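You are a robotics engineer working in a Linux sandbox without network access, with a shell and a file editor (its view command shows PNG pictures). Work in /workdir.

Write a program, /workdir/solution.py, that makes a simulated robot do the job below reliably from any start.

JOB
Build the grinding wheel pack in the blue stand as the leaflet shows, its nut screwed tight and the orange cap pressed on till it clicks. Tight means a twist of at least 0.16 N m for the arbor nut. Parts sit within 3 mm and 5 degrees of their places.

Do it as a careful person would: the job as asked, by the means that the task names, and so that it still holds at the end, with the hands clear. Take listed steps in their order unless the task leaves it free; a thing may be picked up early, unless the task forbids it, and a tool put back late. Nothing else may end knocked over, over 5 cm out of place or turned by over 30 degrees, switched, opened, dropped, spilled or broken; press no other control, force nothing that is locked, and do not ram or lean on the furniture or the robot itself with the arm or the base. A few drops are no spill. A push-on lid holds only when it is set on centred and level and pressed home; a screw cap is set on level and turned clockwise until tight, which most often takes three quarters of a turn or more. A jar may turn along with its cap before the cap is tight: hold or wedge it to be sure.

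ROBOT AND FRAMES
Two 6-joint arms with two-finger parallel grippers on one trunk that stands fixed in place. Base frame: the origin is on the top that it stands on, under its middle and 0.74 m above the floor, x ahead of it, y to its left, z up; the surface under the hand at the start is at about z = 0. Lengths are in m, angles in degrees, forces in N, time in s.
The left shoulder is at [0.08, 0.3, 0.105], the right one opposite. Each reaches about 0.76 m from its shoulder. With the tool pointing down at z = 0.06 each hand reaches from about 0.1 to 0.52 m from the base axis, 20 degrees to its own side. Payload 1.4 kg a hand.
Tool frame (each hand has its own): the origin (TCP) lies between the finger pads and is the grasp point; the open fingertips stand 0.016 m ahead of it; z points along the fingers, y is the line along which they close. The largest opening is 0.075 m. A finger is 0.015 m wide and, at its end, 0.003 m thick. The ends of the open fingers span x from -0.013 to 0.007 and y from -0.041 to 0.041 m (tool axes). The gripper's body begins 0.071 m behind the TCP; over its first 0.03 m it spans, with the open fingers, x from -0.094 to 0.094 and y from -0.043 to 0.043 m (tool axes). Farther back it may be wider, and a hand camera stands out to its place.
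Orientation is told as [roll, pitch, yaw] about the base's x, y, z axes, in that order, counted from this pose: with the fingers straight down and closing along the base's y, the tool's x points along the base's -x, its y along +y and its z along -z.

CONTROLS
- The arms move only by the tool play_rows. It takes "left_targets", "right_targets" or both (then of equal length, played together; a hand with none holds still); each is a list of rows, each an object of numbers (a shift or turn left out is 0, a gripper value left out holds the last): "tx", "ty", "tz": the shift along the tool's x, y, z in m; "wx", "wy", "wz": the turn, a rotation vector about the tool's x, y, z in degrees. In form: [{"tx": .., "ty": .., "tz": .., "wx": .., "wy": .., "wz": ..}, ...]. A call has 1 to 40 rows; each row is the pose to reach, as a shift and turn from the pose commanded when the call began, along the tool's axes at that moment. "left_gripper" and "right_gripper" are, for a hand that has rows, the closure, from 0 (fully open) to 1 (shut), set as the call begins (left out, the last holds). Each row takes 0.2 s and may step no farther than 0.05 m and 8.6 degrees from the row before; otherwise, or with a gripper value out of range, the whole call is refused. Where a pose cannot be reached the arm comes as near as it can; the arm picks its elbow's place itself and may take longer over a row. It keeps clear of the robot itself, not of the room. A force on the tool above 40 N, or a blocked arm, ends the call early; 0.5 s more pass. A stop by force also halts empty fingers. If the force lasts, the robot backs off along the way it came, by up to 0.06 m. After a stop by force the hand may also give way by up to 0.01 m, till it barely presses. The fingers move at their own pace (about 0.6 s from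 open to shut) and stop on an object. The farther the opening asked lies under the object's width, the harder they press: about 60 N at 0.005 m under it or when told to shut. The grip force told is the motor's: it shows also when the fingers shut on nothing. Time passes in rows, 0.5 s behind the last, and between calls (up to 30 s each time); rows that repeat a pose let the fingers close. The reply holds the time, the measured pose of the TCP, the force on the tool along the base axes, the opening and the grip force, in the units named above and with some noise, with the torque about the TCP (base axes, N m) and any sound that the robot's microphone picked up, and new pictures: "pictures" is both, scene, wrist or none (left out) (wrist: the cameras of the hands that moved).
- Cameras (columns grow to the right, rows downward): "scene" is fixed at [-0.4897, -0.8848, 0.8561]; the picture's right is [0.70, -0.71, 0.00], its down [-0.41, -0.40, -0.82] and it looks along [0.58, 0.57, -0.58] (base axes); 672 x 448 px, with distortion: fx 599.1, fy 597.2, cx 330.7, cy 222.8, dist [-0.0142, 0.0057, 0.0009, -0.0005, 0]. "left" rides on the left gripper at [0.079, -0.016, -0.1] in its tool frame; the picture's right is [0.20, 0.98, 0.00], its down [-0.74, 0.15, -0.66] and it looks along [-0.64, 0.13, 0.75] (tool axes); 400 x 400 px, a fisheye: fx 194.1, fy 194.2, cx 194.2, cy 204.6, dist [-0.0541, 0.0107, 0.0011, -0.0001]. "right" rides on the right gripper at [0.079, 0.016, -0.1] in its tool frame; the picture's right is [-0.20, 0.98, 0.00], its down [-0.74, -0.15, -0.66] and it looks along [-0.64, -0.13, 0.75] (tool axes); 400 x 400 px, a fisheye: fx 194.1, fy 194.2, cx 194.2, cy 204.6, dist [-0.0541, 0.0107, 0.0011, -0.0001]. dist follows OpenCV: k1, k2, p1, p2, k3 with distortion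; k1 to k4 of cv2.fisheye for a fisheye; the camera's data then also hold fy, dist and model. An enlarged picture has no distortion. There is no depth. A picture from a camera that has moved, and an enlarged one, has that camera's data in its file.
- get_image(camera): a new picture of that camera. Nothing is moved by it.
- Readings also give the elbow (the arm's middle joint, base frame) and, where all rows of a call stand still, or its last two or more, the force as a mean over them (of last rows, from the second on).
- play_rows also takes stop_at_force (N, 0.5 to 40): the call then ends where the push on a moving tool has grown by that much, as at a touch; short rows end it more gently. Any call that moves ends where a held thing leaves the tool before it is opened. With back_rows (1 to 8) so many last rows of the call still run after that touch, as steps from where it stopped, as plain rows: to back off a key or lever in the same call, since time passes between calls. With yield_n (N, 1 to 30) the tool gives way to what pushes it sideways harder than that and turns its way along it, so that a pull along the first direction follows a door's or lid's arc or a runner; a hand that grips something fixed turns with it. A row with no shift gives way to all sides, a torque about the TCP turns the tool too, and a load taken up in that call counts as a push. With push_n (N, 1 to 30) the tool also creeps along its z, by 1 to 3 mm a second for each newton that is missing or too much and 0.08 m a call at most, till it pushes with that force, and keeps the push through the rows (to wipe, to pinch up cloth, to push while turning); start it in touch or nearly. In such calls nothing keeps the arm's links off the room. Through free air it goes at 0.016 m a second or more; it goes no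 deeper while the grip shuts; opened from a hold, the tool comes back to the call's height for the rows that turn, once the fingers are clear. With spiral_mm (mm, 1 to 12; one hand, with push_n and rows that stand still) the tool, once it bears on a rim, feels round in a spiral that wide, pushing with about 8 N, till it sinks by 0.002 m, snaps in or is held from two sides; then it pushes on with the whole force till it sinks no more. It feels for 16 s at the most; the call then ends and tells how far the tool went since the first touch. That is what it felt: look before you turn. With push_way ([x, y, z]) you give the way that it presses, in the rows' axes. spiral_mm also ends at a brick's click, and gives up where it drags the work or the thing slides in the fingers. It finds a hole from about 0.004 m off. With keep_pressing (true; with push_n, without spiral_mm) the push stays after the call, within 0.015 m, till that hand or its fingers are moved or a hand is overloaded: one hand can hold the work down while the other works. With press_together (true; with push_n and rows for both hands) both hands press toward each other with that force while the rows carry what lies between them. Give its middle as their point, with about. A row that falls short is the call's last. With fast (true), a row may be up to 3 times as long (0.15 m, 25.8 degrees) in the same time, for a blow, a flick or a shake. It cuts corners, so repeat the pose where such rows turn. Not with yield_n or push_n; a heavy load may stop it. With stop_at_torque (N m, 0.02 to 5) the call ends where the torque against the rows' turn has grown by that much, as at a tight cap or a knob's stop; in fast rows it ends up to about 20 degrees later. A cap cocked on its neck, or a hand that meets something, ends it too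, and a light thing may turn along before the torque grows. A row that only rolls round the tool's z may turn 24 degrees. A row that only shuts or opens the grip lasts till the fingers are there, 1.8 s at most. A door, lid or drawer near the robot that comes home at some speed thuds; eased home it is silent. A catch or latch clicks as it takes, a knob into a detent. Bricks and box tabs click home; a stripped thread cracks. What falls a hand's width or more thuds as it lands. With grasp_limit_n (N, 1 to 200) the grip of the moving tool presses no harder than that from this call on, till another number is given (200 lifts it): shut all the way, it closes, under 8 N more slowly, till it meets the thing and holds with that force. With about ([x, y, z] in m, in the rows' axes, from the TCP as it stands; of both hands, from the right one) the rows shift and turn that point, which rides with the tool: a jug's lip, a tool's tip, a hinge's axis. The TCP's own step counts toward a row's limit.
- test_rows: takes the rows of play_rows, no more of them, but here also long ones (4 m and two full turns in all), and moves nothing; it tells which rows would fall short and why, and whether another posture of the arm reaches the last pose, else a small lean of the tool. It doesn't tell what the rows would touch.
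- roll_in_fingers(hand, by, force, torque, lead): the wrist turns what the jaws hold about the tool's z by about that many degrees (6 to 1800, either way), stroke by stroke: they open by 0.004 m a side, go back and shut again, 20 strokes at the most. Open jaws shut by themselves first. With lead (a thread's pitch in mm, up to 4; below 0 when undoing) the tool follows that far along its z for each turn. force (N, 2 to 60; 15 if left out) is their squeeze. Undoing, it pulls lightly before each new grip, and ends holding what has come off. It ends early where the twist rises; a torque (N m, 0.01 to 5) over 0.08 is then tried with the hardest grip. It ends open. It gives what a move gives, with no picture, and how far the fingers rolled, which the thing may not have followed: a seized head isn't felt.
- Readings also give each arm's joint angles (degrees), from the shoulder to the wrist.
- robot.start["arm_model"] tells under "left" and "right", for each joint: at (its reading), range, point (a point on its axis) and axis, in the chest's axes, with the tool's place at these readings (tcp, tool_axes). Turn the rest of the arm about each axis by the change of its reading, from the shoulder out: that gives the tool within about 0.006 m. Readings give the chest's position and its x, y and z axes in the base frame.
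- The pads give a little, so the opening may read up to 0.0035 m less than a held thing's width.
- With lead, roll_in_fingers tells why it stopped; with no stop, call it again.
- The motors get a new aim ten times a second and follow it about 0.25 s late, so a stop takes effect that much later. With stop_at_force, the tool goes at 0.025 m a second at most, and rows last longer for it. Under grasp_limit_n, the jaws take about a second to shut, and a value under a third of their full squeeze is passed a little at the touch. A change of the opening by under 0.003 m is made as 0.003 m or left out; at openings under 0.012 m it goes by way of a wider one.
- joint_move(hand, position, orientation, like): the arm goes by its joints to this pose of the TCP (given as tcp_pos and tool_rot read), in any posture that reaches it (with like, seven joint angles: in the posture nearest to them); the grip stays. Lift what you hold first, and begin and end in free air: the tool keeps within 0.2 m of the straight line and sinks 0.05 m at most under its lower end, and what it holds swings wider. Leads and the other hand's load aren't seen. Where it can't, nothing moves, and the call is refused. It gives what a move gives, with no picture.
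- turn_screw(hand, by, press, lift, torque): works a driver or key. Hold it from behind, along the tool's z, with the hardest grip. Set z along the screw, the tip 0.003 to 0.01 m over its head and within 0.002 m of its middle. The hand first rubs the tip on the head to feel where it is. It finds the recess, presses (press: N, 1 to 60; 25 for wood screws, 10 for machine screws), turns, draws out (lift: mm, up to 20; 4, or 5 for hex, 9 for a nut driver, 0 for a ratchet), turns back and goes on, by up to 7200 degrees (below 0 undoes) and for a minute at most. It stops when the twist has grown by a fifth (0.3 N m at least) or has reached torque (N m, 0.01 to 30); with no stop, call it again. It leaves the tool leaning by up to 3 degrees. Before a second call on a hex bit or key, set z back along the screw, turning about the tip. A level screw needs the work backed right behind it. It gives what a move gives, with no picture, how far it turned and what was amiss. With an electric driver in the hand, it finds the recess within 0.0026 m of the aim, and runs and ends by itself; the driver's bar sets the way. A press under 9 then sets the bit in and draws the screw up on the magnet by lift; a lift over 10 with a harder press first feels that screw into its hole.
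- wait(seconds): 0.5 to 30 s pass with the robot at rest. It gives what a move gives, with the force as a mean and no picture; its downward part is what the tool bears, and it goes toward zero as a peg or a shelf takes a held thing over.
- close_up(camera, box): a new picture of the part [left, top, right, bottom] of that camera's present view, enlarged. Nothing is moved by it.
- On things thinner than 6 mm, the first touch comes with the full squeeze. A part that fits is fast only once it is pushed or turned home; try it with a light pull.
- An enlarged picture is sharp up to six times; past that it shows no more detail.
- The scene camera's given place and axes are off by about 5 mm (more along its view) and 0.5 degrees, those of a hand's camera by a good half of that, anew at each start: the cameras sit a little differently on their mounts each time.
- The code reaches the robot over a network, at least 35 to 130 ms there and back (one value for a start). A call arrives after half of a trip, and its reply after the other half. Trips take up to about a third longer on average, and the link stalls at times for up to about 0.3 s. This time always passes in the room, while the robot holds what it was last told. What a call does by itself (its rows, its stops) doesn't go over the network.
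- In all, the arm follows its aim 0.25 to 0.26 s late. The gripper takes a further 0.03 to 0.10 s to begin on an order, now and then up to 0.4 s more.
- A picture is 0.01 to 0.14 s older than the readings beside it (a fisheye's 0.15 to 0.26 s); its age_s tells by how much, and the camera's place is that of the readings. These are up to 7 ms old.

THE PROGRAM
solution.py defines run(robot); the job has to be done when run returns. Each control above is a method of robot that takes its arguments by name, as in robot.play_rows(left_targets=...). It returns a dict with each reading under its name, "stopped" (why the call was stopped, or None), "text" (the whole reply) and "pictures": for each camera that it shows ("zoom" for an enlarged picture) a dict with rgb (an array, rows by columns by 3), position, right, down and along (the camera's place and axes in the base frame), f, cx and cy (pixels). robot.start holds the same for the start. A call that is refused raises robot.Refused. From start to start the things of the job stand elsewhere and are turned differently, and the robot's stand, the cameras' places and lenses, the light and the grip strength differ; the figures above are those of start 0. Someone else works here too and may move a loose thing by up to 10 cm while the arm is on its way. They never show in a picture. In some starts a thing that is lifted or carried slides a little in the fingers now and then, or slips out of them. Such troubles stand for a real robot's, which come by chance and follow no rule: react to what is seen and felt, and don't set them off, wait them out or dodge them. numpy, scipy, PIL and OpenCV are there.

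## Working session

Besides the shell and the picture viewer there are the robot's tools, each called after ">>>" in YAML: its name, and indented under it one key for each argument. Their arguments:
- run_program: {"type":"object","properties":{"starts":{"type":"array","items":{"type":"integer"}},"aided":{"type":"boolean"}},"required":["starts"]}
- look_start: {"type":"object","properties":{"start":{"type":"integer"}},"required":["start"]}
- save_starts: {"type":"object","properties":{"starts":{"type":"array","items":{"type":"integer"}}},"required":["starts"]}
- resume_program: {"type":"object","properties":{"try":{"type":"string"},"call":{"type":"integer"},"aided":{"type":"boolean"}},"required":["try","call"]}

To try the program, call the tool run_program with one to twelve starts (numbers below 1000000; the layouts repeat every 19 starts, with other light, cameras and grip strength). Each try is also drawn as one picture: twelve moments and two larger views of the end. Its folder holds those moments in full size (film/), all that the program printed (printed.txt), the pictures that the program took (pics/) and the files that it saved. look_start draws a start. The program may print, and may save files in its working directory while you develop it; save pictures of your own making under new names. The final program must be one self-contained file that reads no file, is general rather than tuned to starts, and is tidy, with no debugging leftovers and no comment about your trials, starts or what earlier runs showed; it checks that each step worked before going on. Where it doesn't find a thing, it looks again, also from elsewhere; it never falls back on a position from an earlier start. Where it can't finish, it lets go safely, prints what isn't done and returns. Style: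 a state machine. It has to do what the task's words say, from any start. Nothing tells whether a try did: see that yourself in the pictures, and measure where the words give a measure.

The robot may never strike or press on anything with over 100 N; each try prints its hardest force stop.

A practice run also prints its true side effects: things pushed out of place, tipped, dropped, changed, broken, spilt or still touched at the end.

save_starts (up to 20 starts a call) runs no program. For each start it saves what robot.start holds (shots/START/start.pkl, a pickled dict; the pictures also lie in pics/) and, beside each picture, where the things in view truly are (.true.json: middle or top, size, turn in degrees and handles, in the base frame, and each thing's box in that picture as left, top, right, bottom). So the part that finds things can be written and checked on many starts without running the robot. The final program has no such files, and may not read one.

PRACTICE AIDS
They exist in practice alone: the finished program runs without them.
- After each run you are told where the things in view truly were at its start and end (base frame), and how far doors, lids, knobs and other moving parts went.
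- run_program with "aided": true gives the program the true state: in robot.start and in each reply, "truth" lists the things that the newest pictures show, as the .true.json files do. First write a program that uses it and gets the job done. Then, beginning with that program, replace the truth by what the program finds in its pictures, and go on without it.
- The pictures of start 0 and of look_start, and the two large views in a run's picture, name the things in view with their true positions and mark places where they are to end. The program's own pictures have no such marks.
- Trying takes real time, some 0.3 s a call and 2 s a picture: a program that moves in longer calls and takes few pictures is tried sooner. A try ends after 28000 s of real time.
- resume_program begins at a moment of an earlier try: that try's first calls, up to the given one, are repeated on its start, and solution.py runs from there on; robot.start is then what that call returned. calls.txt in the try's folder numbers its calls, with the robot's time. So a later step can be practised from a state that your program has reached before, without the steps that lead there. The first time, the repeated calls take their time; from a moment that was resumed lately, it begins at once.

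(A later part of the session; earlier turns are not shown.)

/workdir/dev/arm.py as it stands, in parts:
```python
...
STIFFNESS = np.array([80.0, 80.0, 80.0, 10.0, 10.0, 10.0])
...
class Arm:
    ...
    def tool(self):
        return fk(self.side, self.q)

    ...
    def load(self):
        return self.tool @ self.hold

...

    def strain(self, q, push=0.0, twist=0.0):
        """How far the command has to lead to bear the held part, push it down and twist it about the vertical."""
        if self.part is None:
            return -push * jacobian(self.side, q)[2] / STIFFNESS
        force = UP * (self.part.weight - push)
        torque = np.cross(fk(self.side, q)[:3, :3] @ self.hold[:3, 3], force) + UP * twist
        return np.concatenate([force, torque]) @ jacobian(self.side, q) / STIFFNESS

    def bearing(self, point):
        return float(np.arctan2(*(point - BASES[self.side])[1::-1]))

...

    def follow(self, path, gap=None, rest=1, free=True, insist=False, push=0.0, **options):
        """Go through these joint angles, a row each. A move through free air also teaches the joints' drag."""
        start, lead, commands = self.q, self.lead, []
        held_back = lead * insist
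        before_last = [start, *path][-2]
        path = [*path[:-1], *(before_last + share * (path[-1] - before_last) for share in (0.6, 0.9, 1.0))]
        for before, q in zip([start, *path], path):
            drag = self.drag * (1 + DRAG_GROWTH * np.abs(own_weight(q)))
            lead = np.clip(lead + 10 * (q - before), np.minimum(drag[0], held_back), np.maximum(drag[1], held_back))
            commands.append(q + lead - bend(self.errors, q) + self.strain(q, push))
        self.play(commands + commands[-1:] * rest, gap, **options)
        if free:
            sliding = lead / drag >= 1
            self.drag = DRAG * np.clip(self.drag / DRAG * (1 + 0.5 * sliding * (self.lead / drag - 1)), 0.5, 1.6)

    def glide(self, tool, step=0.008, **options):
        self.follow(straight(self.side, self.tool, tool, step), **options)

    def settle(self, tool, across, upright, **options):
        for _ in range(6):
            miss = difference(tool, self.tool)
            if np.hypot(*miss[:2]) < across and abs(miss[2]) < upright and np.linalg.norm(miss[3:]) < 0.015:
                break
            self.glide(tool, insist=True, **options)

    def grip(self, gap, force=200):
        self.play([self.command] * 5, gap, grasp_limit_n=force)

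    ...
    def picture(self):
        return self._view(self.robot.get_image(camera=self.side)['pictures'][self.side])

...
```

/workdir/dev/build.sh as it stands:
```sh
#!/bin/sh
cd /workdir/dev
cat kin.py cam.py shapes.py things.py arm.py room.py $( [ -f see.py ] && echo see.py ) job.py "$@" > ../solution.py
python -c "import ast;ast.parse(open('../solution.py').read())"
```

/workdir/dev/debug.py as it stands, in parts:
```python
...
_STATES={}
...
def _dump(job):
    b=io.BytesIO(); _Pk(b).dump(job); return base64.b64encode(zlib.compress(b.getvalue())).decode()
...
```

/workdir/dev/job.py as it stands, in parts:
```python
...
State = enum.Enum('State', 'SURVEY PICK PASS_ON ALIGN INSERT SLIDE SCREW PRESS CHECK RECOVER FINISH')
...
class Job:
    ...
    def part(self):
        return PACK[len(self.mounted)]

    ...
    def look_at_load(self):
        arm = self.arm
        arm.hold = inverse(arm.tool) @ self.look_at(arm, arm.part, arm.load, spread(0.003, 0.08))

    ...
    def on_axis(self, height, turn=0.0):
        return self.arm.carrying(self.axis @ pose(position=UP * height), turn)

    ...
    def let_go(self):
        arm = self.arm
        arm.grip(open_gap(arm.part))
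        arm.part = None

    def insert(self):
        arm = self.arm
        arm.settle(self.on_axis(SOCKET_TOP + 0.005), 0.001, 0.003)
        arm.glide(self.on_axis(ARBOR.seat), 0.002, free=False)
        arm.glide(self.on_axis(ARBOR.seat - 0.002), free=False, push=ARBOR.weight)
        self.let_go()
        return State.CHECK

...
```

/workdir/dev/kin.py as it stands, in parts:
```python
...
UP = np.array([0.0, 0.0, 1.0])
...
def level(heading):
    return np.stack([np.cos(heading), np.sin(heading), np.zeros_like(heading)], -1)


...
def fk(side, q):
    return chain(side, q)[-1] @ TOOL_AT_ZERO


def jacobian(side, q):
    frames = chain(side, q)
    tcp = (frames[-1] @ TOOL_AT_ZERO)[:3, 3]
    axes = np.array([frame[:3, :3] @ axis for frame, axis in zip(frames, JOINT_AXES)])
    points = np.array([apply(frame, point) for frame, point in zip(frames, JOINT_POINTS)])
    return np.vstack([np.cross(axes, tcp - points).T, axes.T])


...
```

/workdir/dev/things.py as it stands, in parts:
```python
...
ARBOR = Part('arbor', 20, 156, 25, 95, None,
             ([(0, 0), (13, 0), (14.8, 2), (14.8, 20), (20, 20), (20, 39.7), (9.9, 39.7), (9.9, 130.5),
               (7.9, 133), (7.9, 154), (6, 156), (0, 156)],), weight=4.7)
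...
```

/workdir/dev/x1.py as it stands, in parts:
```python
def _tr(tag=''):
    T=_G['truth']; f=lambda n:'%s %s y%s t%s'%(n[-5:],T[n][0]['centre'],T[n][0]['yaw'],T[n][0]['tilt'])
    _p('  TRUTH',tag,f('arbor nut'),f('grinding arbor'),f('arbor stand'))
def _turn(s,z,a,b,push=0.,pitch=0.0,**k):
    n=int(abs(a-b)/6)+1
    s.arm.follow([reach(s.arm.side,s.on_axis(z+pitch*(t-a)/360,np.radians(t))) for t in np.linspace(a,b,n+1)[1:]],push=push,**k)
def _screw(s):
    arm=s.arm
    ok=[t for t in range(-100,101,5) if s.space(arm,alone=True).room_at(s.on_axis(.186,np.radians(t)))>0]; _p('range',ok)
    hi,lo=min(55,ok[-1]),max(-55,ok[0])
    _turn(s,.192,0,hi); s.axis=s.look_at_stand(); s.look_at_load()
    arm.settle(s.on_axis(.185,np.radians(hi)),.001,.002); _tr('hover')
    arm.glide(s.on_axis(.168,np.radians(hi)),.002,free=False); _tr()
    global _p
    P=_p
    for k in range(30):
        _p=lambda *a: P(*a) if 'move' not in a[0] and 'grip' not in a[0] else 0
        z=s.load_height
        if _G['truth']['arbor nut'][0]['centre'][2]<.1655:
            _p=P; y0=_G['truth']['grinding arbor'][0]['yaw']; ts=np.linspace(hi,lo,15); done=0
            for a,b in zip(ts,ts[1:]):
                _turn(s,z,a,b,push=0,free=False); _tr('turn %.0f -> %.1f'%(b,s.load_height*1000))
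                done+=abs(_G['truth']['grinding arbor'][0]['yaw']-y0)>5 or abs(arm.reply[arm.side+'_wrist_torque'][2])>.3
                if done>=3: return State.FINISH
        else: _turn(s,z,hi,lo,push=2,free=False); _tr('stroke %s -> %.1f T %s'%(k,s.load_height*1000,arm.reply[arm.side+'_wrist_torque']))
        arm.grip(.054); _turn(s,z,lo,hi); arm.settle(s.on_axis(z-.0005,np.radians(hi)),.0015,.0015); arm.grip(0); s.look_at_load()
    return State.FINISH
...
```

>>> resume_program:
  try: "013_start15"
  call: 231
  aided: true

```text
start 15: the program crashed; ended at 440 s after 0 calls; force stops 0; side effects: arbor nut is still touched; picture: runs/015_start15/film.png
truly, at the start (base frame, m): arbor stand middle [0.297, 0.033, 0.023], turned -88.0 degrees; grinding arbor middle [0.363, -0.295, 0.087], turned -90.0 degrees; red spacer middle [0.458, -0.275, 0.005], turned -28.0 degrees; gold flat wheel middle [0.289, 0.206, 0.013], turned -168.0 degrees; blue spacer middle [0.282, -0.185, 0.016], turned -101.0 degrees; green bevel wheel middle [0.354, 0.338, 0.014], turned -92.0 degrees; red spacer middle [0.227, -0.415, 0.005], turned -70.0 degrees; purple cup wheel middle [0.232, 0.361, 0.017], turned -21.0 degrees; yellow spacer middle [0.254, -0.088, 0.019], turned 14.0 degrees; brass washer middle [0.357, 0.454, 0.004], turned 174.0 degrees; arbor nut middle [0.527, 0.308, 0.006], turned 37.0 degrees; thread cap middle [0.087, -0.138, 0.008], turned -150.0 degrees; wheel board middle [0.309, 0.254, 0.007], turned -92.0 degrees; spacer board middle [0.32, -0.21, 0.015], turned -90.0 degrees; duster middle [0.286, 0.542, 0.023], its own corners [[0.331, 0.58, 0.001], [0.387, 0.484, 0.002], [0.283, 0.556, 0.058], [0.262, 0.645, 0.001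]], 23% lying open; leaflet middle [0.574, 0.04, 0.133], turned -90.0 degrees
truly, at the end (base frame, m): arbor stand middle [0.297, 0.033, 0.023], turned -88.0 degrees; grinding arbor middle [0.297, 0.033, 0.103], turned -36.0 degrees; gold flat wheel middle [0.297, 0.033, 0.08], turned 165.0 degrees; green bevel wheel middle [0.297, 0.033, 0.106], turned -146.0 degrees; purple cup wheel middle [0.297, 0.033, 0.131], turned -108.0 degrees; yellow spacer middle [0.297, 0.033, 0.139], turned 20.0 degrees; brass washer middle [0.297, 0.033, 0.154], turned 100.0 degrees; arbor nut middle [0.297, 0.033, 0.195], turned 48.0 degrees; thread cap middle [0.087, -0.138, 0.008], turned -150.0 degrees; leaflet middle [0.574, 0.04, 0.133], turned -90.0 degrees; wheel board middle [0.309, 0.254, 0.007], turned -92.0 degrees; spacer board middle [0.32, -0.21, 0.015], turned -90.0 degrees
Traceback (most recent call last):
  File "solution.py", line 1178
    global _p
    ^^^^^^^^^
SyntaxError: name '_p' is used prior to global declaration
```

```bash
cd /workdir; cat $(ls -d runs/* | tail -1)/log.txt | sed 's/\[0.297, 0.033,//g; s/moved.*|//; s/miss.*lead/lead/' | cut -c1-150 | tail -n +12
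```

```text
cat: runs/015_start15/log.txt: No such file or directory
```

```bash
cd /workdir/dev; sed -i '/^    global _p/d; s/^def _screw(s):/def _screw(s):\n    global _p/' x1.py; sed -i "s/import ast;ast.parse(open('..\/solution.py').read())/compile(open('..\/solution.py').read(),'solution.py','exec')/" build.sh; ./build.sh debug.py shim.py x1.py res.py
```

```text
(no output)
```

>>> resume_program:
  try: "013_start15"
  call: 231
  aided: true

```text
start 15: the program ran to its end; ended at 586 s after 56 calls; force stops 0; side effects: arbor nut is still touched; picture: runs/016_start15/film.png
truly, at the start (base frame, m): arbor stand middle [0.297, 0.033, 0.023], turned -88.0 degrees; grinding arbor middle [0.363, -0.295, 0.087], turned -90.0 degrees; red spacer middle [0.458, -0.275, 0.005], turned -28.0 degrees; gold flat wheel middle [0.289, 0.206, 0.013], turned -168.0 degrees; blue spacer middle [0.282, -0.185, 0.016], turned -101.0 degrees; green bevel wheel middle [0.354, 0.338, 0.014], turned -92.0 degrees; red spacer middle [0.227, -0.415, 0.005], turned -70.0 degrees; purple cup wheel middle [0.232, 0.361, 0.017], turned -21.0 degrees; yellow spacer middle [0.254, -0.088, 0.019], turned 14.0 degrees; brass washer middle [0.357, 0.454, 0.004], turned 174.0 degrees; arbor nut middle [0.527, 0.308, 0.006], turned 37.0 degrees; thread cap middle [0.087, -0.138, 0.008], turned -150.0 degrees; wheel board middle [0.309, 0.254, 0.007], turned -92.0 degrees; spacer board middle [0.32, -0.21, 0.015], turned -90.0 degrees; duster middle [0.286, 0.542, 0.023], its own corners [[0.331, 0.58, 0.001], [0.387, 0.484, 0.002], [0.283, 0.556, 0.058], [0.262, 0.645, 0.001]], 23% lying open; leaflet middle [0.574, 0.04, 0.133], turned -90.0 degrees
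truly, at the end (base frame, m): arbor stand middle [0.297, 0.033, 0.023], turned -88.0 degrees; grinding arbor middle [0.297, 0.033, 0.103], turned -52.0 degrees; gold flat wheel middle [0.298, 0.033, 0.08], turned 158.0 degrees; green bevel wheel middle [0.298, 0.033, 0.106], turned -153.0 degrees; purple cup wheel middle [0.298, 0.033, 0.131], turned -112.0 degrees; yellow spacer middle [0.297, 0.033, 0.139], turned 15.0 degrees; brass washer middle [0.298, 0.033, 0.154], turned 98.0 degrees; arbor nut middle [0.297, 0.033, 0.17], turned -146.0 degrees; thread cap middle [0.087, -0.138, 0.008], turned -150.0 degrees; leaflet middle [0.574, 0.04, 0.133], turned -90.0 degrees; wheel board middle [0.309, 0.254, 0.007], turned -92.0 degrees; spacer board middle [0.32, -0.21, 0.015], turned -90.0 degrees
calls 287 cpu 2
```

```bash
cd /workdir; cat $(ls -d runs/* | tail -1)/log.txt | sed 's/\[0.297, 0.033,//g; s/moved.*|//; s/miss.*lead/lead/' | cut -c1-150 | tail -n +12
```

```text
[241 456s]     move l 9 lead [ 0.4 -1.2  0.7 -1.5 -1.2  0.1] F [ 3.  -6.9  5.8] T [0.13, 0.17, 0.0] z 187.8
[241 456s]   TRUTH  r nut [0.297, 0.034, 0.174] y103.0 t0 arbor  0.103] y-36.0 t0 stand  0.023] y-88.0 t0
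[242 461s]   TRUTH stroke 0 -> 168.2 T [-0.11, -0.1, 0.12] r nut  0.174] y-6.0 t0 arbor  0.103] y-38.0 t0 stand  0.023] y-88.0 t0
[247 471s]   fit#2 arbor nut m 0.68 at [301.5  31.2 167.8] tilt 0.6  vs truth [ 3.4 -1.8 -0.2] tilt 0
[248 477s]   TRUTH stroke 1 -> 167.4 T [-0.11, -0.09, 0.13] r nut  0.173] y-116.0 t0 arbor [0.298, 0.033, 0.103] y-38.0 t0 stand  0.023] y-88.0 t0
[252 486s]   fit#3 arbor nut m 0.68 at [301.4  30.9 167.2] tilt 0.4  vs truth [ 3.4 -2.1  0.2] tilt 0
[253 491s]   TRUTH stroke 2 -> 167.3 T [-0.05, -0.01, 0.11] r nut  0.173] y134.0 t0 arbor [0.298, 0.033, 0.103] y-38.0 t0 stand  0.023] y-88.0 t0
[257 500s]   fit#4 arbor nut m 0.61 at [301.2  31.1 166.7] tilt 0.4  vs truth [ 3.2 -2.  -0.3] tilt 0
[258 505s]   TRUTH stroke 3 -> 166.6 T [0.03, -0.11, 0.09] r nut  0.172] y25.0 t0 arbor  0.103] y-39.0 t0 stand  0.023] y-88.0 t0
[262 514s]   fit#5 arbor nut m 0.62 at [300.9  31.1 166.2] tilt 0.3  vs truth [ 3.8 -1.9  0.2] tilt 0
[263 519s]   TRUTH stroke 4 -> 166.2 T [-0.14, -0.09, 0.12] r nut [0.298, 0.033, 0.172] y-85.0 t0 arbor [0.298, 0.033, 0.103] y-40.0 t0 stand  0.023] 
[267 528s]   fit#6 arbor nut m 0.57 at [301.4  31.3 165.8] tilt 0.4  vs truth [ 3.4 -1.7 -0.2] tilt 0
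[268 534s]   TRUTH stroke 5 -> 165.6 T [-0.05, -0.12, 0.09] r nut [0.298, 0.033, 0.171] y166.0 t0 arbor [0.298, 0.033, 0.103] y-40.0 t0 stand  0.023] 
[272 542s]   fit#7 arbor nut m 0.63 at [302.6  32.8 165.5] tilt 0.9  vs truth [ 3.6 -2.1 -0.5] tilt 1
[273 548s]   TRUTH stroke 6 -> 165.5 T [-0.16, -0.1, 0.13] r nut [0.297, 0.032, 0.171] y64.0 t1 arbor  0.103] y-45.0 t0 stand  0.023] y-88.0 t0
[277 557s]   fit#8 arbor nut m 0.53 at [300.8  31.  165.2] tilt 0.3  vs truth [ 3.8 -2.   0.2] tilt 0
[278 562s]   TRUTH stroke 7 -> 165.0 T [-0.1, -0.03, 0.12] r nut  0.17] y-46.0 t0 arbor  0.103] y-46.0 t0 stand  0.023] y-88.0 t0
[282 571s]   fit#9 arbor nut m 0.49 at [300.   30.9 164.4] tilt 7.4  vs truth [ 0.3 -3.1 -0.6] tilt 1
[283 577s]   TRUTH stroke 8 -> 165.2 T [-0.19, -0.04, 0.09] r nut [0.295, 0.025, 0.171] y-146.0 t4 arbor [0.297, 0.029, 0.104] y-52.0 t4 stand  0.023]
[287 586s]   fit#10 arbor nut m 0.40 at [300.8  31.  162.6] tilt 9.1  vs truth [ 2.9 -2.3 -1.5] tilt 0
```

```bash
cd /workdir/dev; grep "stroke 8" ../runs/016*/log.txt; python - <<'E'
s=open('x1.py').read()
s=s.replace("        z=s.load_height\n","        z=max(.158,.168-k*.0015*(hi-lo)/360)+.001\n").replace("; arm.grip(0); s.look_at_load()","; arm.grip(0)").replace("<.1655","<.1645").replace("np.linspace(hi,lo,15)","np.linspace(hi,lo,9)")
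s=s.replace("        z=max","        _STATES[_G['n']]=('screw',_dump(s))\n        z=max")
open('x1.py','w').write(s)
E
./build.sh debug.py shim.py x1.py res.py
```

```text
[283 577s]   TRUTH stroke 8 -> 165.2 T [-0.19, -0.04, 0.09] r nut [0.295, 0.025, 0.171] y-146.0 t4 arbor [0.297, 0.029, 0.104] y-52.0 t4 stand [0.297, 0.033, 0.023] y-88.0 t0
```

>>> resume_program:
  try: "013_start15"
  call: 231
  aided: true

```text
start 15: the program ran to its end; ended at 879 s after 130 calls; force stops 0; side effects: arbor nut is still touched; picture: runs/017_start15/film.png
truly, at the start (base frame, m): arbor stand middle [0.297, 0.033, 0.023], turned -88.0 degrees; grinding arbor middle [0.363, -0.295, 0.087], turned -90.0 degrees; red spacer middle [0.458, -0.275, 0.005], turned -28.0 degrees; gold flat wheel middle [0.289, 0.206, 0.013], turned -168.0 degrees; blue spacer middle [0.282, -0.185, 0.016], turned -101.0 degrees; green bevel wheel middle [0.354, 0.338, 0.014], turned -92.0 degrees; red spacer middle [0.227, -0.415, 0.005], turned -70.0 degrees; purple cup wheel middle [0.232, 0.361, 0.017], turned -21.0 degrees; yellow spacer middle [0.254, -0.088, 0.019], turned 14.0 degrees; brass washer middle [0.357, 0.454, 0.004], turned 174.0 degrees; arbor nut middle [0.527, 0.308, 0.006], turned 37.0 degrees; thread cap middle [0.087, -0.138, 0.008], turned -150.0 degrees; wheel board middle [0.309, 0.254, 0.007], turned -92.0 degrees; spacer board middle [0.32, -0.21, 0.015], turned -90.0 degrees; duster middle [0.286, 0.542, 0.023], its own corners [[0.331, 0.58, 0.001], [0.387, 0.484, 0.002], [0.283, 0.556, 0.058], [0.262, 0.645, 0.001]], 23% lying open; leaflet middle [0.574, 0.04, 0.133], turned -90.0 degrees
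truly, at the end (base frame, m): arbor stand middle [0.297, 0.033, 0.023], turned -88.0 degrees; grinding arbor middle [0.298, 0.034, 0.103], turned -104.0 degrees; gold flat wheel middle [0.297, 0.034, 0.08], turned 93.0 degrees; green bevel wheel middle [0.297, 0.034, 0.106], turned 141.0 degrees; purple cup wheel middle [0.297, 0.034, 0.131], turned 180.0 degrees; yellow spacer middle [0.297, 0.034, 0.139], turned -53.0 degrees; brass washer middle [0.297, 0.034, 0.154], turned 27.0 degrees; arbor nut middle [0.298, 0.034, 0.165], turned 53.0 degrees; thread cap middle [0.087, -0.138, 0.008], turned -150.0 degrees; wheel board middle [0.309, 0.254, 0.007], turned -92.0 degrees; leaflet middle [0.574, 0.04, 0.133], turned -90.0 degrees; spacer board middle [0.32, -0.21, 0.015], turned -90.0 degrees
calls 361 cpu 3
```

```bash
cd /workdir; cat $(ls -d runs/* | tail -1)/log.txt | sed 's/\[0.29[78], 0.033,//g; s/moved.*|//; s/miss.*lead/lead/; s/TRUTH//' | cut -c1-150 | tail -n +14
```

```text
[245 474s]    stroke 1 -> 169.0 T [0.0, -0.05, 0.12] r nut  0.173] y-116.0 t0 arbor  0.103] y-38.0 t0 stand  0.023] y-88.0 t0
[249 488s]    stroke 2 -> 167.9 T [-0.09, -0.12, 0.13] r nut  0.173] y134.0 t0 arbor  0.103] y-39.0 t0 stand  0.023] y-88.0 t0
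[253 502s]    stroke 3 -> 167.9 T [-0.05, -0.21, 0.09] r nut  0.172] y24.0 t0 arbor  0.103] y-40.0 t0 stand  0.023] y-88.0 t0
[257 516s]    stroke 4 -> 167.5 T [0.09, -0.03, 0.11] r nut  0.172] y-86.0 t0 arbor  0.103] y-40.0 t0 stand  0.023] y-88.0 t0
[261 530s]    stroke 5 -> 166.1 T [-0.15, -0.12, 0.08] r nut  0.171] y164.0 t0 arbor  0.103] y-40.0 t0 stand  0.023] y-88.0 t0
[265 544s]    stroke 6 -> 166.2 T [-0.1, -0.22, 0.11] r nut  0.171] y54.0 t0 arbor  0.103] y-41.0 t0 stand  0.023] y-88.0 t0
[269 559s]    stroke 7 -> 166.2 T [-0.16, -0.14, 0.11] r nut  0.17] y-56.0 t0 arbor  0.103] y-42.0 t0 stand  0.023] y-88.0 t0
[273 573s]    stroke 8 -> 164.9 T [-0.14, -0.21, 0.08] r nut  0.17] y-166.0 t0 arbor  0.103] y-38.0 t0 stand  0.023] y-88.0 t0
[277 587s]    stroke 9 -> 164.7 T [-0.08, -0.19, 0.13] r nut  0.169] y84.0 t0 arbor  0.103] y-40.0 t0 stand  0.023] y-88.0 t0
[281 601s]    stroke 10 -> 165.3 T [-0.03, -0.05, 0.12] r nut  0.169] y-26.0 t0 arbor  0.103] y-41.0 t0 stand  0.023] y-88.0 t0
[285 615s]    stroke 11 -> 163.8 T [0.12, -0.03, 0.12] r nut [0.297, 0.034, 0.168] y-136.0 t0 arbor [0.298, 0.034, 0.103] y-41.0 t0 stand  0.023] y-88
[289 629s]    stroke 12 -> 164.0 T [-0.01, -0.01, 0.13] r nut  0.168] y114.0 t0 arbor  0.103] y-41.0 t0 stand  0.023] y-88.0 t0
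[294 644s]    stroke 13 -> 161.4 T [-0.04, -0.03, 0.12] r nut  0.168] y5.0 t0 arbor  0.103] y-42.0 t0 stand  0.023] y-88.0 t0
[298 659s]    stroke 14 -> 162.4 T [0.01, -0.03, 0.09] r nut  0.167] y-105.0 t0 arbor  0.103] y-43.0 t0 stand  0.023] y-88.0 t0
[302 673s]    stroke 15 -> 163.0 T [-0.05, -0.02, 0.13] r nut  0.167] y146.0 t0 arbor  0.103] y-43.0 t0 stand  0.023] y-88.0 t0
[306 687s]    stroke 16 -> 161.5 T [0.06, 0.01, 0.12] r nut  0.166] y36.0 t0 arbor  0.103] y-44.0 t0 stand  0.023] y-88.0 t0
[310 701s]    stroke 17 -> 161.2 T [-0.13, -0.14, 0.13] r nut  0.166] y-73.0 t0 arbor  0.103] y-44.0 t0 stand  0.023] y-88.0 t0
[314 715s]    stroke 18 -> 160.6 T [0.04, -0.05, 0.09] r nut  0.165] y177.0 t0 arbor  0.103] y-45.0 t0 stand  0.023] y-88.0 t0
[318 729s]    stroke 19 -> 161.5 T [0.1, 0.01, 0.12] r nut  0.165] y67.0 t0 arbor  0.103] y-91.0 t0 stand  0.023] y-88.0 t0
[322 743s]    stroke 20 -> 160.1 T [-0.1, -0.19, 0.19] r nut  0.165] y-43.0 t0 arbor  0.103] y160.0 t0 stand  0.023] y-88.0 t0
[326 757s]    stroke 21 -> 160.1 T [0.05, -0.02, 0.17] r nut  0.165] y-152.0 t0 arbor  0.103] y51.0 t0 stand  0.023] y-88.0 t0
[330 771s]    stroke 22 -> 158.8 T [0.0, -0.03, 0.14] r nut  0.165] y97.0 t0 arbor  0.103] y-60.0 t0 stand  0.023] y-88.0 t0
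[334 785s]    stroke 23 -> 158.9 T [-0.05, -0.22, 0.17] r nut  0.165] y-12.0 t0 arbor  0.103] y-169.0 t0 stand  0.023] y-88.0 t0
[338 800s]    stroke 24 -> 159.1 T [0.06, 0.0, 0.14] r nut  0.165] y-121.0 t0 arbor  0.103] y82.0 t0 stand  0.023] y-88.0 t0
[342 814s]    stroke 25 -> 159.2 T [0.04, -0.11, 0.14] r nut  0.165] y129.0 t0 arbor  0.103] y-28.0 t0 stand  0.023] y-88.0 t0
[346 828s]    stroke 26 -> 159.2 T [-0.03, -0.04, 0.15] r nut  0.165] y20.0 t0 arbor  0.103] y-137.0 t0 stand  0.023] y-88.0 t0
[350 842s]    stroke 27 -> 159.3 T [0.0, -0.18, 0.15] r nut  0.165] y-88.0 t0 arbor  0.103] y115.0 t0 stand  0.023] y-88.0 t0
[354 856s]    stroke 28 -> 159.4 T [-0.08, -0.09, 0.18] r nut  0.165] y162.0 t0 arbor  0.103] y6.0 t0 stand  0.023] y-88.0 t0
[358 870s]    stroke 29 -> 158.8 T [-0.07, -0.26, 0.2] r nut  0.165] y53.0 t0 arbor  0.103] y-104.0 t0 stand  0.023] y-88.0 t0
```

```bash
cd /workdir/dev; python - <<'E'
s=open('arm.py').read()
a=s.index("    def strain("); b=s.index("    def bearing(")
s=s[:a]+'''    def strain(self, q, push=np.zeros(3)):
        """How far the command has to lead to bear the held part and to push it with this force."""
        weight, lever = (self.part.weight, fk(self.side, q)[:3, :3] @ self.hold[:3, 3]) if self.part else (0.0, np.zeros(3))
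        force = push + UP * weight
        return np.concatenate([force, np.cross(lever, force)]) @ jacobian(self.side, q) / STIFFNESS

'''+s[b:]
s=s.replace("insist=False, push=0.0,","insist=False, push=np.zeros(3),")
open('arm.py','w').write(s)
s=open('job.py').read()
s=s.replace("push=ARBOR.weight","push=-UP * ARBOR.weight")
open('job.py','w').write(s)
s=open('x1.py').read()
s=s[:s.index("def _screw")]+'''def _screw(s):
    global _p
    arm=s.arm; z=.160; P=_p; _p=lambda *a: P(*a) if 'move' not in a[0] and 'grip' not in a[0] else 0
    arm.picture()
    out=level(arm.bearing(s.axis[:3,3])); side=np.cross(UP,out)
    arm.grip(.054); _turn(s,z,55,20)
    for name,f in (('open',None),('0',0*UP),('d10',-10*UP),('d20',-20*UP),('d10 o3',-10*UP+3*out),('d10 o6',-10*UP+6*out),('d10 i3',-10*UP-3*out),('d10 i6',-10*UP-6*out),('d10 s4',-10*UP+4*side)):
        if f is not None: arm.settle(s.on_axis(z,np.radians(20)),.0015,.0015); arm.grip(0)
        else: f=0*UP
        _turn(s,z,20,-20,push=f,free=False,rest=2)
        r=arm.reply; F=np.array(r[arm.side+'_ft_force']); T=np.array(r[arm.side+'_wrist_torque'])+np.cross(arm.tool[:3,3]-arm.load[:3,3],F)
        w=np.linalg.solve(jacobian(arm.side,arm.q).T,STIFFNESS*(arm.reading-arm.command)); w[3:]+=np.cross(arm.tool[:3,3]-arm.load[:3,3],w[:3])
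        _tr('%s F %s Tz %.2f own %s %.2f'%(name,F,T[2],w[:3],w[5]))
        arm.glide(s.on_axis(z,np.radians(-20)),free=False); arm.grip(.054); _turn(s,z,-20,20)
    _tr(); print(r['text'])
    return State.FINISH
Job.screw=_screw
'''
open('x2.py','w').write(s)
import pickle; print(list(pickle.load(open('../runs/017_start15/states.pkl','rb'))))
E
python mkres.py '017*' 321; ./build.sh debug.py shim.py x2.py res.py
```

```text
[240, 244, 248, 252, 256, 260, 264, 268, 272, 276, 280, 284, 288, 293, 297, 301, 305, 309, 313, 317, 321, 325, 329, 333, 337, 341, 345, 349, 353, 357]
/workdir/runs/017_start15 321 screw
```

>>> resume_program:
  try: "017_start15"
  call: 321
  aided: true

```text
start 15: the program ran to its end; ended at 840 s after 47 calls; force stops 0; side effects: none; picture: runs/018_start15/film.png
truly, at the start (base frame, m): arbor stand middle [0.297, 0.033, 0.023], turned -88.0 degrees; grinding arbor middle [0.363, -0.295, 0.087], turned -90.0 degrees; red spacer middle [0.458, -0.275, 0.005], turned -28.0 degrees; gold flat wheel middle [0.289, 0.206, 0.013], turned -168.0 degrees; blue spacer middle [0.282, -0.185, 0.016], turned -101.0 degrees; green bevel wheel middle [0.354, 0.338, 0.014], turned -92.0 degrees; red spacer middle [0.227, -0.415, 0.005], turned -70.0 degrees; purple cup wheel middle [0.232, 0.361, 0.017], turned -21.0 degrees; yellow spacer middle [0.254, -0.088, 0.019], turned 14.0 degrees; brass washer middle [0.357, 0.454, 0.004], turned 174.0 degrees; arbor nut middle [0.527, 0.308, 0.006], turned 37.0 degrees; thread cap middle [0.087, -0.138, 0.008], turned -150.0 degrees; wheel board middle [0.309, 0.254, 0.007], turned -92.0 degrees; spacer board middle [0.32, -0.21, 0.015], turned -90.0 degrees; duster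 middle [0.286, 0.542, 0.023], its own corners [[0.331, 0.58, 0.001], [0.387, 0.484, 0.002], [0.283, 0.556, 0.058], [0.262, 0.645, 0.001]], 23% lying open; leaflet middle [0.574, 0.04, 0.133], turned -90.0 degrees
truly, at the end (base frame, m): arbor stand middle [0.297, 0.033, 0.023], turned -88.0 degrees; grinding arbor middle [0.297, 0.034, 0.103], turned -28.0 degrees; gold flat wheel middle [0.297, 0.034, 0.08], turned 171.0 degrees; green bevel wheel middle [0.297, 0.034, 0.106], turned -140.0 degrees; red spacer middle [0.297, 0.034, 0.117], turned 47.0 degrees; purple cup wheel middle [0.297, 0.034, 0.131], turned -102.0 degrees; yellow spacer middle [0.297, 0.034, 0.139], turned 25.0 degrees; brass washer middle [0.297, 0.034, 0.154], turned 106.0 degrees; arbor nut middle [0.297, 0.034, 0.165], turned 119.0 degrees; wheel board middle [0.309, 0.254, 0.007], turned -92.0 degrees; leaflet middle [0.574, 0.04, 0.133], turned -90.0 degrees; spacer board middle [0.32, -0.21, 0.015], turned -90.0 degrees
time_s: 833.9
left_tcp_pos: [0.2977, 0.0469, 0.1754]
left_tool_rot: [-4.7, -28.0, -59.9]
left_ft_force: [-6.7, 0.6, 6.1]
left_mean force: [-6.97, -0.31, 6.31]
left_wrist_torque: [-0.21, -0.18, 0.27]
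left_finger_gap: 0.0388
left_gripper_force: 53.6
left_joint angles: [42.8, 2.6, 0.0, 92.0, 59.8, 77.6, -15.4]
left_elbow: [0.083, 0.2781, 0.3689]
right_tcp_pos: [0.2031, -0.471, 0.246]
right_tool_rot: [1.7, -27.6, -49.2]
right_ft_force: [-0.6, -0.1, 0.6]
right_mean force: [0.02, -0.15, 0.05]
right_wrist_torque: [0.0, -0.01, 0.02]
right_finger_gap: 0.0456
right_gripper_force: 0.0
right_joint angles: [-51.7, -19.4, 0.0, 93.4, 78.5, 87.2, -2.3]
right_elbow: [0.0181, -0.2469, 0.3541]
left joints allow a turn about the tool's z of: [100.0, -140.0]
chest position: [0.0001, -0.0001, 0.1053]
chest axes: [[1.0, 0.0, 0.0001], [0.0, 1.0, 0.0], [-0.0001, 0.0, 1.0]]
calls 368 cpu 1
```

```bash
cd /workdir; tail -3 runs/017*/calls.txt; cat $(ls -d runs/* | tail -1)/log.txt | sed 's/moved.*|//; s/miss.*lead/lead/; s/TRUTH//' | cut -c1-250
```

```text
359 872.0 s play_rows
360 877.2 s play_rows
361 879.0 s play_rows
[325 745s]    open F [-5.7  3.7 -3.8] Tz 0.11 own [-11.8   8.  -11.4] 0.88 r nut [0.297, 0.033, 0.165] y67.0 t0 arbor [0.297, 0.033, 0.103] y-91.0 t0 stand [0.297, 0.033, 0.023] y-88.0 t0
[330 756s]    0 F [-6.   2.4 -2.2] Tz 0.17 own [-10.4   5.2  -9.4] 0.89 r nut [0.297, 0.033, 0.165] y27.0 t0 arbor [0.297, 0.033, 0.103] y-131.0 t0 stand [0.297, 0.033, 0.023] y-88.0 t0
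[335 767s]    d10 F [-4.2  2.6  5.1] Tz 0.25 own [-8.1  2.7  3.2] 0.83 r nut [0.297, 0.033, 0.165] y-13.0 t0 arbor [0.297, 0.033, 0.103] y-166.0 t0 stand [0.297, 0.033, 0.023] y-88.0 t0
[340 778s]    d20 F [-2.6 -0.4 15.9] Tz 0.30 own [-7.1  1.9 12.2] 0.87 r nut [0.297, 0.033, 0.165] y-50.0 t0 arbor [0.297, 0.033, 0.103] y163.0 t0 stand [0.297, 0.033, 0.023] y-88.0 t0
[345 789s]    d10 o3 F [-6.7  4.6  6.3] Tz 0.29 own [-12.8   6.6   0.3] 1.14 r nut [0.298, 0.032, 0.165] y-89.0 t0 arbor [0.298, 0.033, 0.103] y124.0 t0 stand [0.297, 0.033, 0.023] y-88.0 t0
[350 800s]    d10 o6 F [-6.2  3.2  5. ] Tz 0.31 own [-13.6   8.   -2.1] 1.21 r nut [0.303, 0.022, 0.166] y-130.0 t6 arbor [0.3, 0.028, 0.105] y83.0 t6 stand [0.297, 0.033, 0.023] y-88.0 t0
[355 811s]    d10 i3 F [-2.6 -0.6  6.5] Tz 0.27 own [-8.4  2.6  1.1] 0.96 r nut [0.297, 0.034, 0.165] y-168.0 t0 arbor [0.297, 0.034, 0.103] y45.0 t0 stand [0.297, 0.033, 0.023] y-88.0 t0
[360 822s]    d10 i6 F [-0.9 -0.1  8.4] Tz 0.39 own [-4.1 -0.3  7. ] 0.76 r nut [0.292, 0.043, 0.166] y160.0 t5 arbor [0.295, 0.038, 0.104] y13.0 t5 stand [0.297, 0.033, 0.023] y-88.0 t0
[365 834s]    d10 s4 F [-6.7  0.6  6.1] Tz 0.29 own [-11.4   2.6   2.1] 0.87 r nut [0.298, 0.034, 0.165] y120.0 t0 arbor [0.298, 0.034, 0.103] y-27.0 t0 stand [0.297, 0.033, 0.023] y-88.0 t0
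[368 840s]     r nut [0.297, 0.034, 0.165] y119.0 t0 arbor [0.297, 0.034, 0.103] y-28.0 t0 stand [0.297, 0.033, 0.023] y-88.0 t0
```

```bash
cd /workdir/dev; python - <<'E'
s=open('x2.py').read()
s=s[:s.index("def _screw")]+'''def _screw(s):
    global _p
    arm=s.arm; z=.160; P=_p; _p=lambda *a: P(*a) if 'move' not in a[0] and 'grip' not in a[0] else 0
    arm.picture()
    arm.grip(.054); _turn(s,z,55,20); at=20
    for d,f in ((1,None),(1,20),(1,25),(1,30),(-1,None),(-1,0),(-1,10),(-1,20),(1,33)):
        if at!=20*d: _turn(s,z,at,20*d)
        if f is not None: arm.settle(s.on_axis(z,np.radians(20*d)),.0015,.0015); arm.grip(0); arm.glide(arm.tool,push=-f/2*UP,free=False)
        _turn(s,z,20*d,-20*d,push=-(f or 0)*UP,free=False,rest=2); at=-20*d
        r=arm.reply; F=np.array(r[arm.side+'_ft_force']); T=np.array(r[arm.side+'_wrist_torque'])+np.cross(arm.tool[:3,3]-arm.load[:3,3],F)
        _tr('%s %s F %s Tz %.2f z %.1f rel %.0f'%(d,f,F,T[2],s.load_height*1000,(_G['truth']['arbor nut'][0]['yaw']-_G['truth']['grinding arbor'][0]['yaw'])%360))
        arm.glide(s.on_axis(z,np.radians(at)),free=False); arm.grip(.054)
    _p=P; arm.part=None
    return State.CHECK
Job.screw=_screw
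def _press(s):
    arm=s.arm
    _STATES[_G['n']]=('press',_dump(s))
    arm.settle(s.on_axis(.185),.001,.003)
    arm.glide(s.on_axis(.175),.002,free=False); _tr(_G['truth']['thread cap'])
    for f in (3,6,9,12,15,18,22,26):
        arm.glide(s.on_axis(s.load_height),push=-f*UP,free=False); _tr((f,s.load_height,_G['truth']['thread cap'][0]['centre'],_G['truth']['thread cap'][0]['tilt']))
    s.look_at_load(); s.let_go()
    return State.CHECK
Job.press=_press
'''
open('x2.py','w').write(s)
E
./build.sh debug.py shim.py x2.py res.py
```

```text
(no output)
```

>>> resume_program:
  try: "017_start15"
  call: 321
  aided: true

```text
start 15: the program ran to its end; ended at 894 s after 81 calls; force stops 1, the hardest at 40 N; side effects: cup wheel is still touched; arbor nut is still touched; picture: runs/019_start15/film.png
truly, at the start (base frame, m): arbor stand middle [0.297, 0.033, 0.023], turned -88.0 degrees; grinding arbor middle [0.363, -0.295, 0.087], turned -90.0 degrees; red spacer middle [0.458, -0.275, 0.005], turned -28.0 degrees; gold flat wheel middle [0.289, 0.206, 0.013], turned -168.0 degrees; blue spacer middle [0.282, -0.185, 0.016], turned -101.0 degrees; green bevel wheel middle [0.354, 0.338, 0.014], turned -92.0 degrees; red spacer middle [0.227, -0.415, 0.005], turned -70.0 degrees; purple cup wheel middle [0.232, 0.361, 0.017], turned -21.0 degrees; yellow spacer middle [0.254, -0.088, 0.019], turned 14.0 degrees; brass washer middle [0.357, 0.454, 0.004], turned 174.0 degrees; arbor nut middle [0.527, 0.308, 0.006], turned 37.0 degrees; thread cap middle [0.087, -0.138, 0.008], turned -150.0 degrees; wheel board middle [0.309, 0.254, 0.007], turned -92.0 degrees; spacer board middle [0.32, -0.21, 0.015], turned -90.0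 degrees; duster middle [0.286, 0.542, 0.023], its own corners [[0.331, 0.58, 0.001], [0.387, 0.484, 0.002], [0.283, 0.556, 0.058], [0.262, 0.645, 0.001]], 23% lying open; leaflet middle [0.574, 0.04, 0.133], turned -90.0 degrees
truly, at the end (base frame, m): arbor stand middle [0.298, 0.033, 0.023], turned -88.0 degrees; grinding arbor middle [0.296, 0.032, 0.103], turned -71.0 degrees; gold flat wheel middle [0.297, 0.032, 0.08], turned 131.0 degrees; green bevel wheel middle [0.296, 0.031, 0.106], turned 179.0 degrees; red spacer middle [0.296, 0.031, 0.118], turned 4.0 degrees; purple cup wheel middle [0.296, 0.031, 0.131], turned -143.0 degrees; yellow spacer middle [0.296, 0.031, 0.14], turned -17.0 degrees; brass washer middle [0.296, 0.03, 0.155], turned 62.0 degrees; arbor nut middle [0.295, 0.03, 0.165], turned 68.0 degrees; thread cap middle [0.295, 0.03, 0.182], turned -147.0 degrees; duster middle [0.286, 0.542, 0.023], its own corners [[0.331, 0.58, 0.001], [0.387, 0.485, 0.001], [0.283, 0.556, 0.058], [0.262, 0.645, 0.001]], 23% lying open; spacer board middle [0.32, -0.21, 0.015], turned -90.0 degrees; wheel board middle [0.309, 0.254, 0.007], turned -92.0 degrees; leaflet middle [0.574, 0.04, 0.133], turned -90.0 degrees
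calls 402 cpu 2
```

```bash
cd /workdir; cat $(ls -d runs/* | tail -1)/log.txt | sed 's/moved.*|//; s/lead.*F/F/; s/TRUTH//; s/stand \[0.297, 0.033, 0.023\] y-88.0 t0//; s/0.297, 0.03[34], //g' | cut -c1-190
```

```text
[325 745s]    1 None F [-6.   3.4 -4.5] Tz 0.14 z 158.7 rel 158 r nut [0.165] y67.0 t0 arbor [0.103] y-91.0 t0 
[333 760s]    1 20 F [-2.6  0.7 16.4] Tz 0.31 z 154.3 rel 148 r nut [0.165] y39.0 t0 arbor [0.103] y-109.0 t0 
[340 774s]    1 25 F [-3.  -0.8 19.2] Tz 0.34 z 149.8 rel 143 r nut [0.165] y9.0 t0 arbor [0.103] y-134.0 t0 
[346 788s]    1 30 F [-2.4 -1.8 21.3] Tz 0.34 z 145.2 rel 140 r nut [0.165] y-20.0 t0 arbor [0.103] y-160.0 t0 stand [0.298, 0.033, 0.023] y-88.0 t0
[349 795s]    -1 None F [-3.1  5.9 -4.1] Tz -0.10 z 159.7 rel 140 r nut [0.165] y-21.0 t0 arbor [0.103] y-161.0 t0 stand [0.298, 0.033, 0.023] y-88.0 t0
[355 807s]    -1 0 F [-3.6  5.1  0. ] Tz -0.15 z 159.6 rel 140 r nut [0.165] y18.0 t0 arbor [0.103] y-122.0 t0 stand [0.298, 0.033, 0.023] y-88.0 t0
[361 820s]    -1 10 F [-2.4  3.9  6.6] Tz -0.22 z 159.7 rel 140 r nut [0.165] y57.0 t0 arbor [0.103] y-83.0 t0 stand [0.298, 0.033, 0.023] y-88.0 t0
[367 832s]    -1 20 F [-0.7  2.6 16.7] Tz -0.33 z 155.0 rel 141 r nut [0.165] y97.0 t0 arbor [0.103] y-44.0 t0 stand [0.298, 0.033, 0.023] y-88.0 t0
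[372 843s]    1 33 F [-2.6 -1.6 23.5] Tz 0.35 z 141.4 rel 139 r nut [0.165] y70.0 t0 arbor [0.103] y-69.0 t0 stand [0.298, 0.033, 0.023] y-88.0 t0
[374 848s] == check arbor nut
[375 850s]     move l 6 miss [ 0.7 -0.7 -3.2  0.1  0.2 -0. ] F [-3.2  4.1 -4.9] T [-0.13, -0.04, -0.08] z 212.2
[375 850s] == pick orange cap
[375 850s]   grasp right turn -30 lean 22 lift 0.0 True
[376 856s]     move l 20 miss [-3.7  0.5 -0.9  0.1  0.9  2.3] F [3.9 2.5 4. ] T [0.11, -0.01, 0.08] z 249.1
[377 861s]     move r 20 miss [-2.1 -0.4 -0.2  0.5  0.2  0.1] F [2.5 2.5 3.2] T [-0.12, 0.08, 0.08] z 57.8
[378 861s]   fit#0 orange cap m 0.75 at [  86.9 -136.4    0. ] tilt 0.2  vs truth [-0.1  1.6 -0.5] tilt 0
[378 861s]   grasp right turn -30 lean 22 lift 0.0 True
[379 863s]     move r 1 miss [ 0.4  1.6  0.6  0.1 -0.1 -0.4] F [-2.1 -3.1 -3.3] T [-0.11, -0.07, -0.11] z 58.1
[380 865s]     move r 5 miss [ 0.2  0.2  0.2  0.1 -0.1  0. ] F [-2.2 -0.1  3.3] T [-0.11, -0.07, -0.07] z 25.7
[381 865s]   fit#1 orange cap m 0.71 at [  87.7 -136.    -0.4] tilt 0.6  vs truth [ 0.8  2.  -0.9] tilt 0
[382 866s]     move r 1 miss [ 0.  -0.5  0.7  0.1 -0.4  0.2] F [-2.3 -1.   3. ] T [-0.11, -0.1, -0.09] z 21.7
[383 868s]     grip (0.0,) gap 24.8 53.5
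[384 870s]     move r 4 miss [ 0.5 -0.1 -0.1 -0.4 -0.1  0.2] F [ 0.6  0.8 -4.1] T [0.07, -0.06, 0.02] z 45.9
[385 870s]   fit#2 orange cap m 0.81 at [  88.7 -136.2   24.3] tilt 0.9  vs truth [ 0.8  1.8 -0.2] tilt 0
[385 870s] == align orange cap
[386 874s]     move r 13 miss [ 0.4  1.4  3.4  0.3 -0.6  0. ] F [-5.9 -6.3 -8.3] T [0.04, -0.09, -0.08] z 224.1
[387 876s]     move r 2 miss [ 2.4  1.6 -6.6 -0.7  0.3  0. ] F [4.2 7.1 5.3] T [-0.11, -0.06, -0.03] z 208.0
[388 876s]   fit#3 stand m 0.76 at [301.3  30.3   0.6] tilt 0.4 moved [ 0.6 -0.5  0.6  0.4 -0.1  0.1] 
[389 876s]   fit#4 orange cap m 0.75 at [303.1  32.3 186.3] tilt 0.7  vs truth [ 5.1 -2.7 -0.2] tilt 1
[390 878s]     move r 1 miss [0.2 0.1 0.  0.1 0.2 0.3] F [4.1 5.5 3.8] T [-0.15, -0.01, 0.03] z 207.3
[391 880s]     move r 6 miss [ 0.6  1.6 -0.8 -0.   0.2  0.1] F [5.6 7.  4.8] T [-0.04, 0.12, 0.08] z 196.4
[391 880s]    [{'name': 'thread cap', 'centre': [0.183], 'size': [0.026, 0.026, 0.015], 'yaw': -147.0, 'tilt': 0, 'foot_top_z': [0.175, 0.19]}] r nut [0.165] y68.0 t0 arbor [0.103] y-71.0 t0
[392 882s]     move r 1 miss [ 0.3  1.7 -0.6  0.   0.1  0.1] F [5.1 6.8 7. ] T [-0.09, 0.1, 0.11] z 195.9
[392 882s]    (3, np.float64(0.17359237470047473), [0.183], 0) r nut [0.165] y68.0 t0 arbor [0.103] y-71.0 t0 stand [0.298, 0.033, 0.023] y-88.0 t0
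[393 883s]     move r 1 miss [ 1.5  0.7  0.1  0.3 -0.  -0.1] F [3.1 4.3 8.2] T [-0.05, 0.09, -0.01] z 195.9
[393 883s]    (6, np.float64(0.1736741670994453), [0.182], 1) r nut [0.165] y68.0 t0 arbor [0.103] y-71.0 t0 stand [0.298, 0.033, 0.023] y-88.0 t0
[394 885s]     move r 1 miss [-0.1  1.2 -0.3  0.2 -0.   0.1] F [ 3.   3.1 10.6] T [0.04, 0.06, 0.09] z 195.6
[394 885s]    (9, np.float64(0.17338993968958688), [0.297, 0.032, 0.182], 1) r nut [0.165] y68.0 t0 arbor [0.103] y-71.0 t0 stand [0.298, 0.033, 0.023] y-88.0 t0
[395 886s]    TEXT play_rows ['heard: snap']
[395 886s]     move r 1 miss [ 1.1  0.4 -2.5 -0.1  0.2 -0.1] F [ 0.3  0.3 12.5] T [-0.11, 0.11, 0.08] z 193.1
[395 886s]    (12, np.float64(0.17088834126733712), [0.181], 0) r nut [0.165] y68.0 t0 arbor [0.103] y-71.0 t0 stand [0.298, 0.033, 0.023] y-88.0 t0
[396 888s]     move r 1 miss [ 0.7  1.4  0.6  0.3 -0.   0. ] F [ 3.6  3.2 16.7] T [-0.11, 0.18, 0.05] z 193.7
[396 888s]    (15, np.float64(0.17147808058915037), [0.181], 0) r nut [0.165] y68.0 t0 arbor [0.103] y-71.0 t0 stand [0.298, 0.033, 0.023] y-88.0 t0
[397 889s]     move r 1 miss [-0.4  0.2 -1.8 -0.1  0.2  0. ] F [ 0.  -1.1 19.4] T [0.01, 0.12, 0.02] z 191.9
[397 889s]    (18, np.float64(0.16968176006370625), [0.181], 0) r nut [0.165] y68.0 t0 arbor [0.103] y-71.0 t0 stand [0.298, 0.033, 0.023] y-88.0 t0
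[398 890s]     move r 1 miss [-1.  -0.5 -1.8 -0.3  0.4  0. ] F [-0.4 -1.8 19.3] T [0.11, 0.07, -0.04] z 190.1
[398 890s]    (22, np.float64(0.16788106768048602), [0.181], 0) r nut [0.165] y68.0 t0 arbor [0.103] y-71.0 t0 stand [0.298, 0.033, 0.023] y-88.0 t0
[399 892s]     move r 1 miss [-0.7 -0.5 -1.9 -0.3  0.3 -0.1] F [ 1.1  2.3 28. ] T [-0.03, 0.15, -0.03] z 188.2
[399 892s]    (26, np.float64(0.16597082623295778), [0.181], 0) r nut [0.165] y68.0 t0 arbor [0.103] y-71.0 t0 stand [0.298, 0.033, 0.023] y-88.0 t0
[400 892s]   fit#5 orange cap m 0.70 at [300.3  28.4 166.5] tilt 1.3  vs truth [ 3.4 -4.5 -7. ] tilt 0
[401 893s]    TEXT play_rows ['stops so far: 1, the hardest at 40 N', 'stopped in row 1 (right hand): the force on the tool passed its limit at 40 N (the readings are from after the stop); t
[402 894s]    TEXT joint_move ['stops so far: 1, the hardest at 40 N']
```

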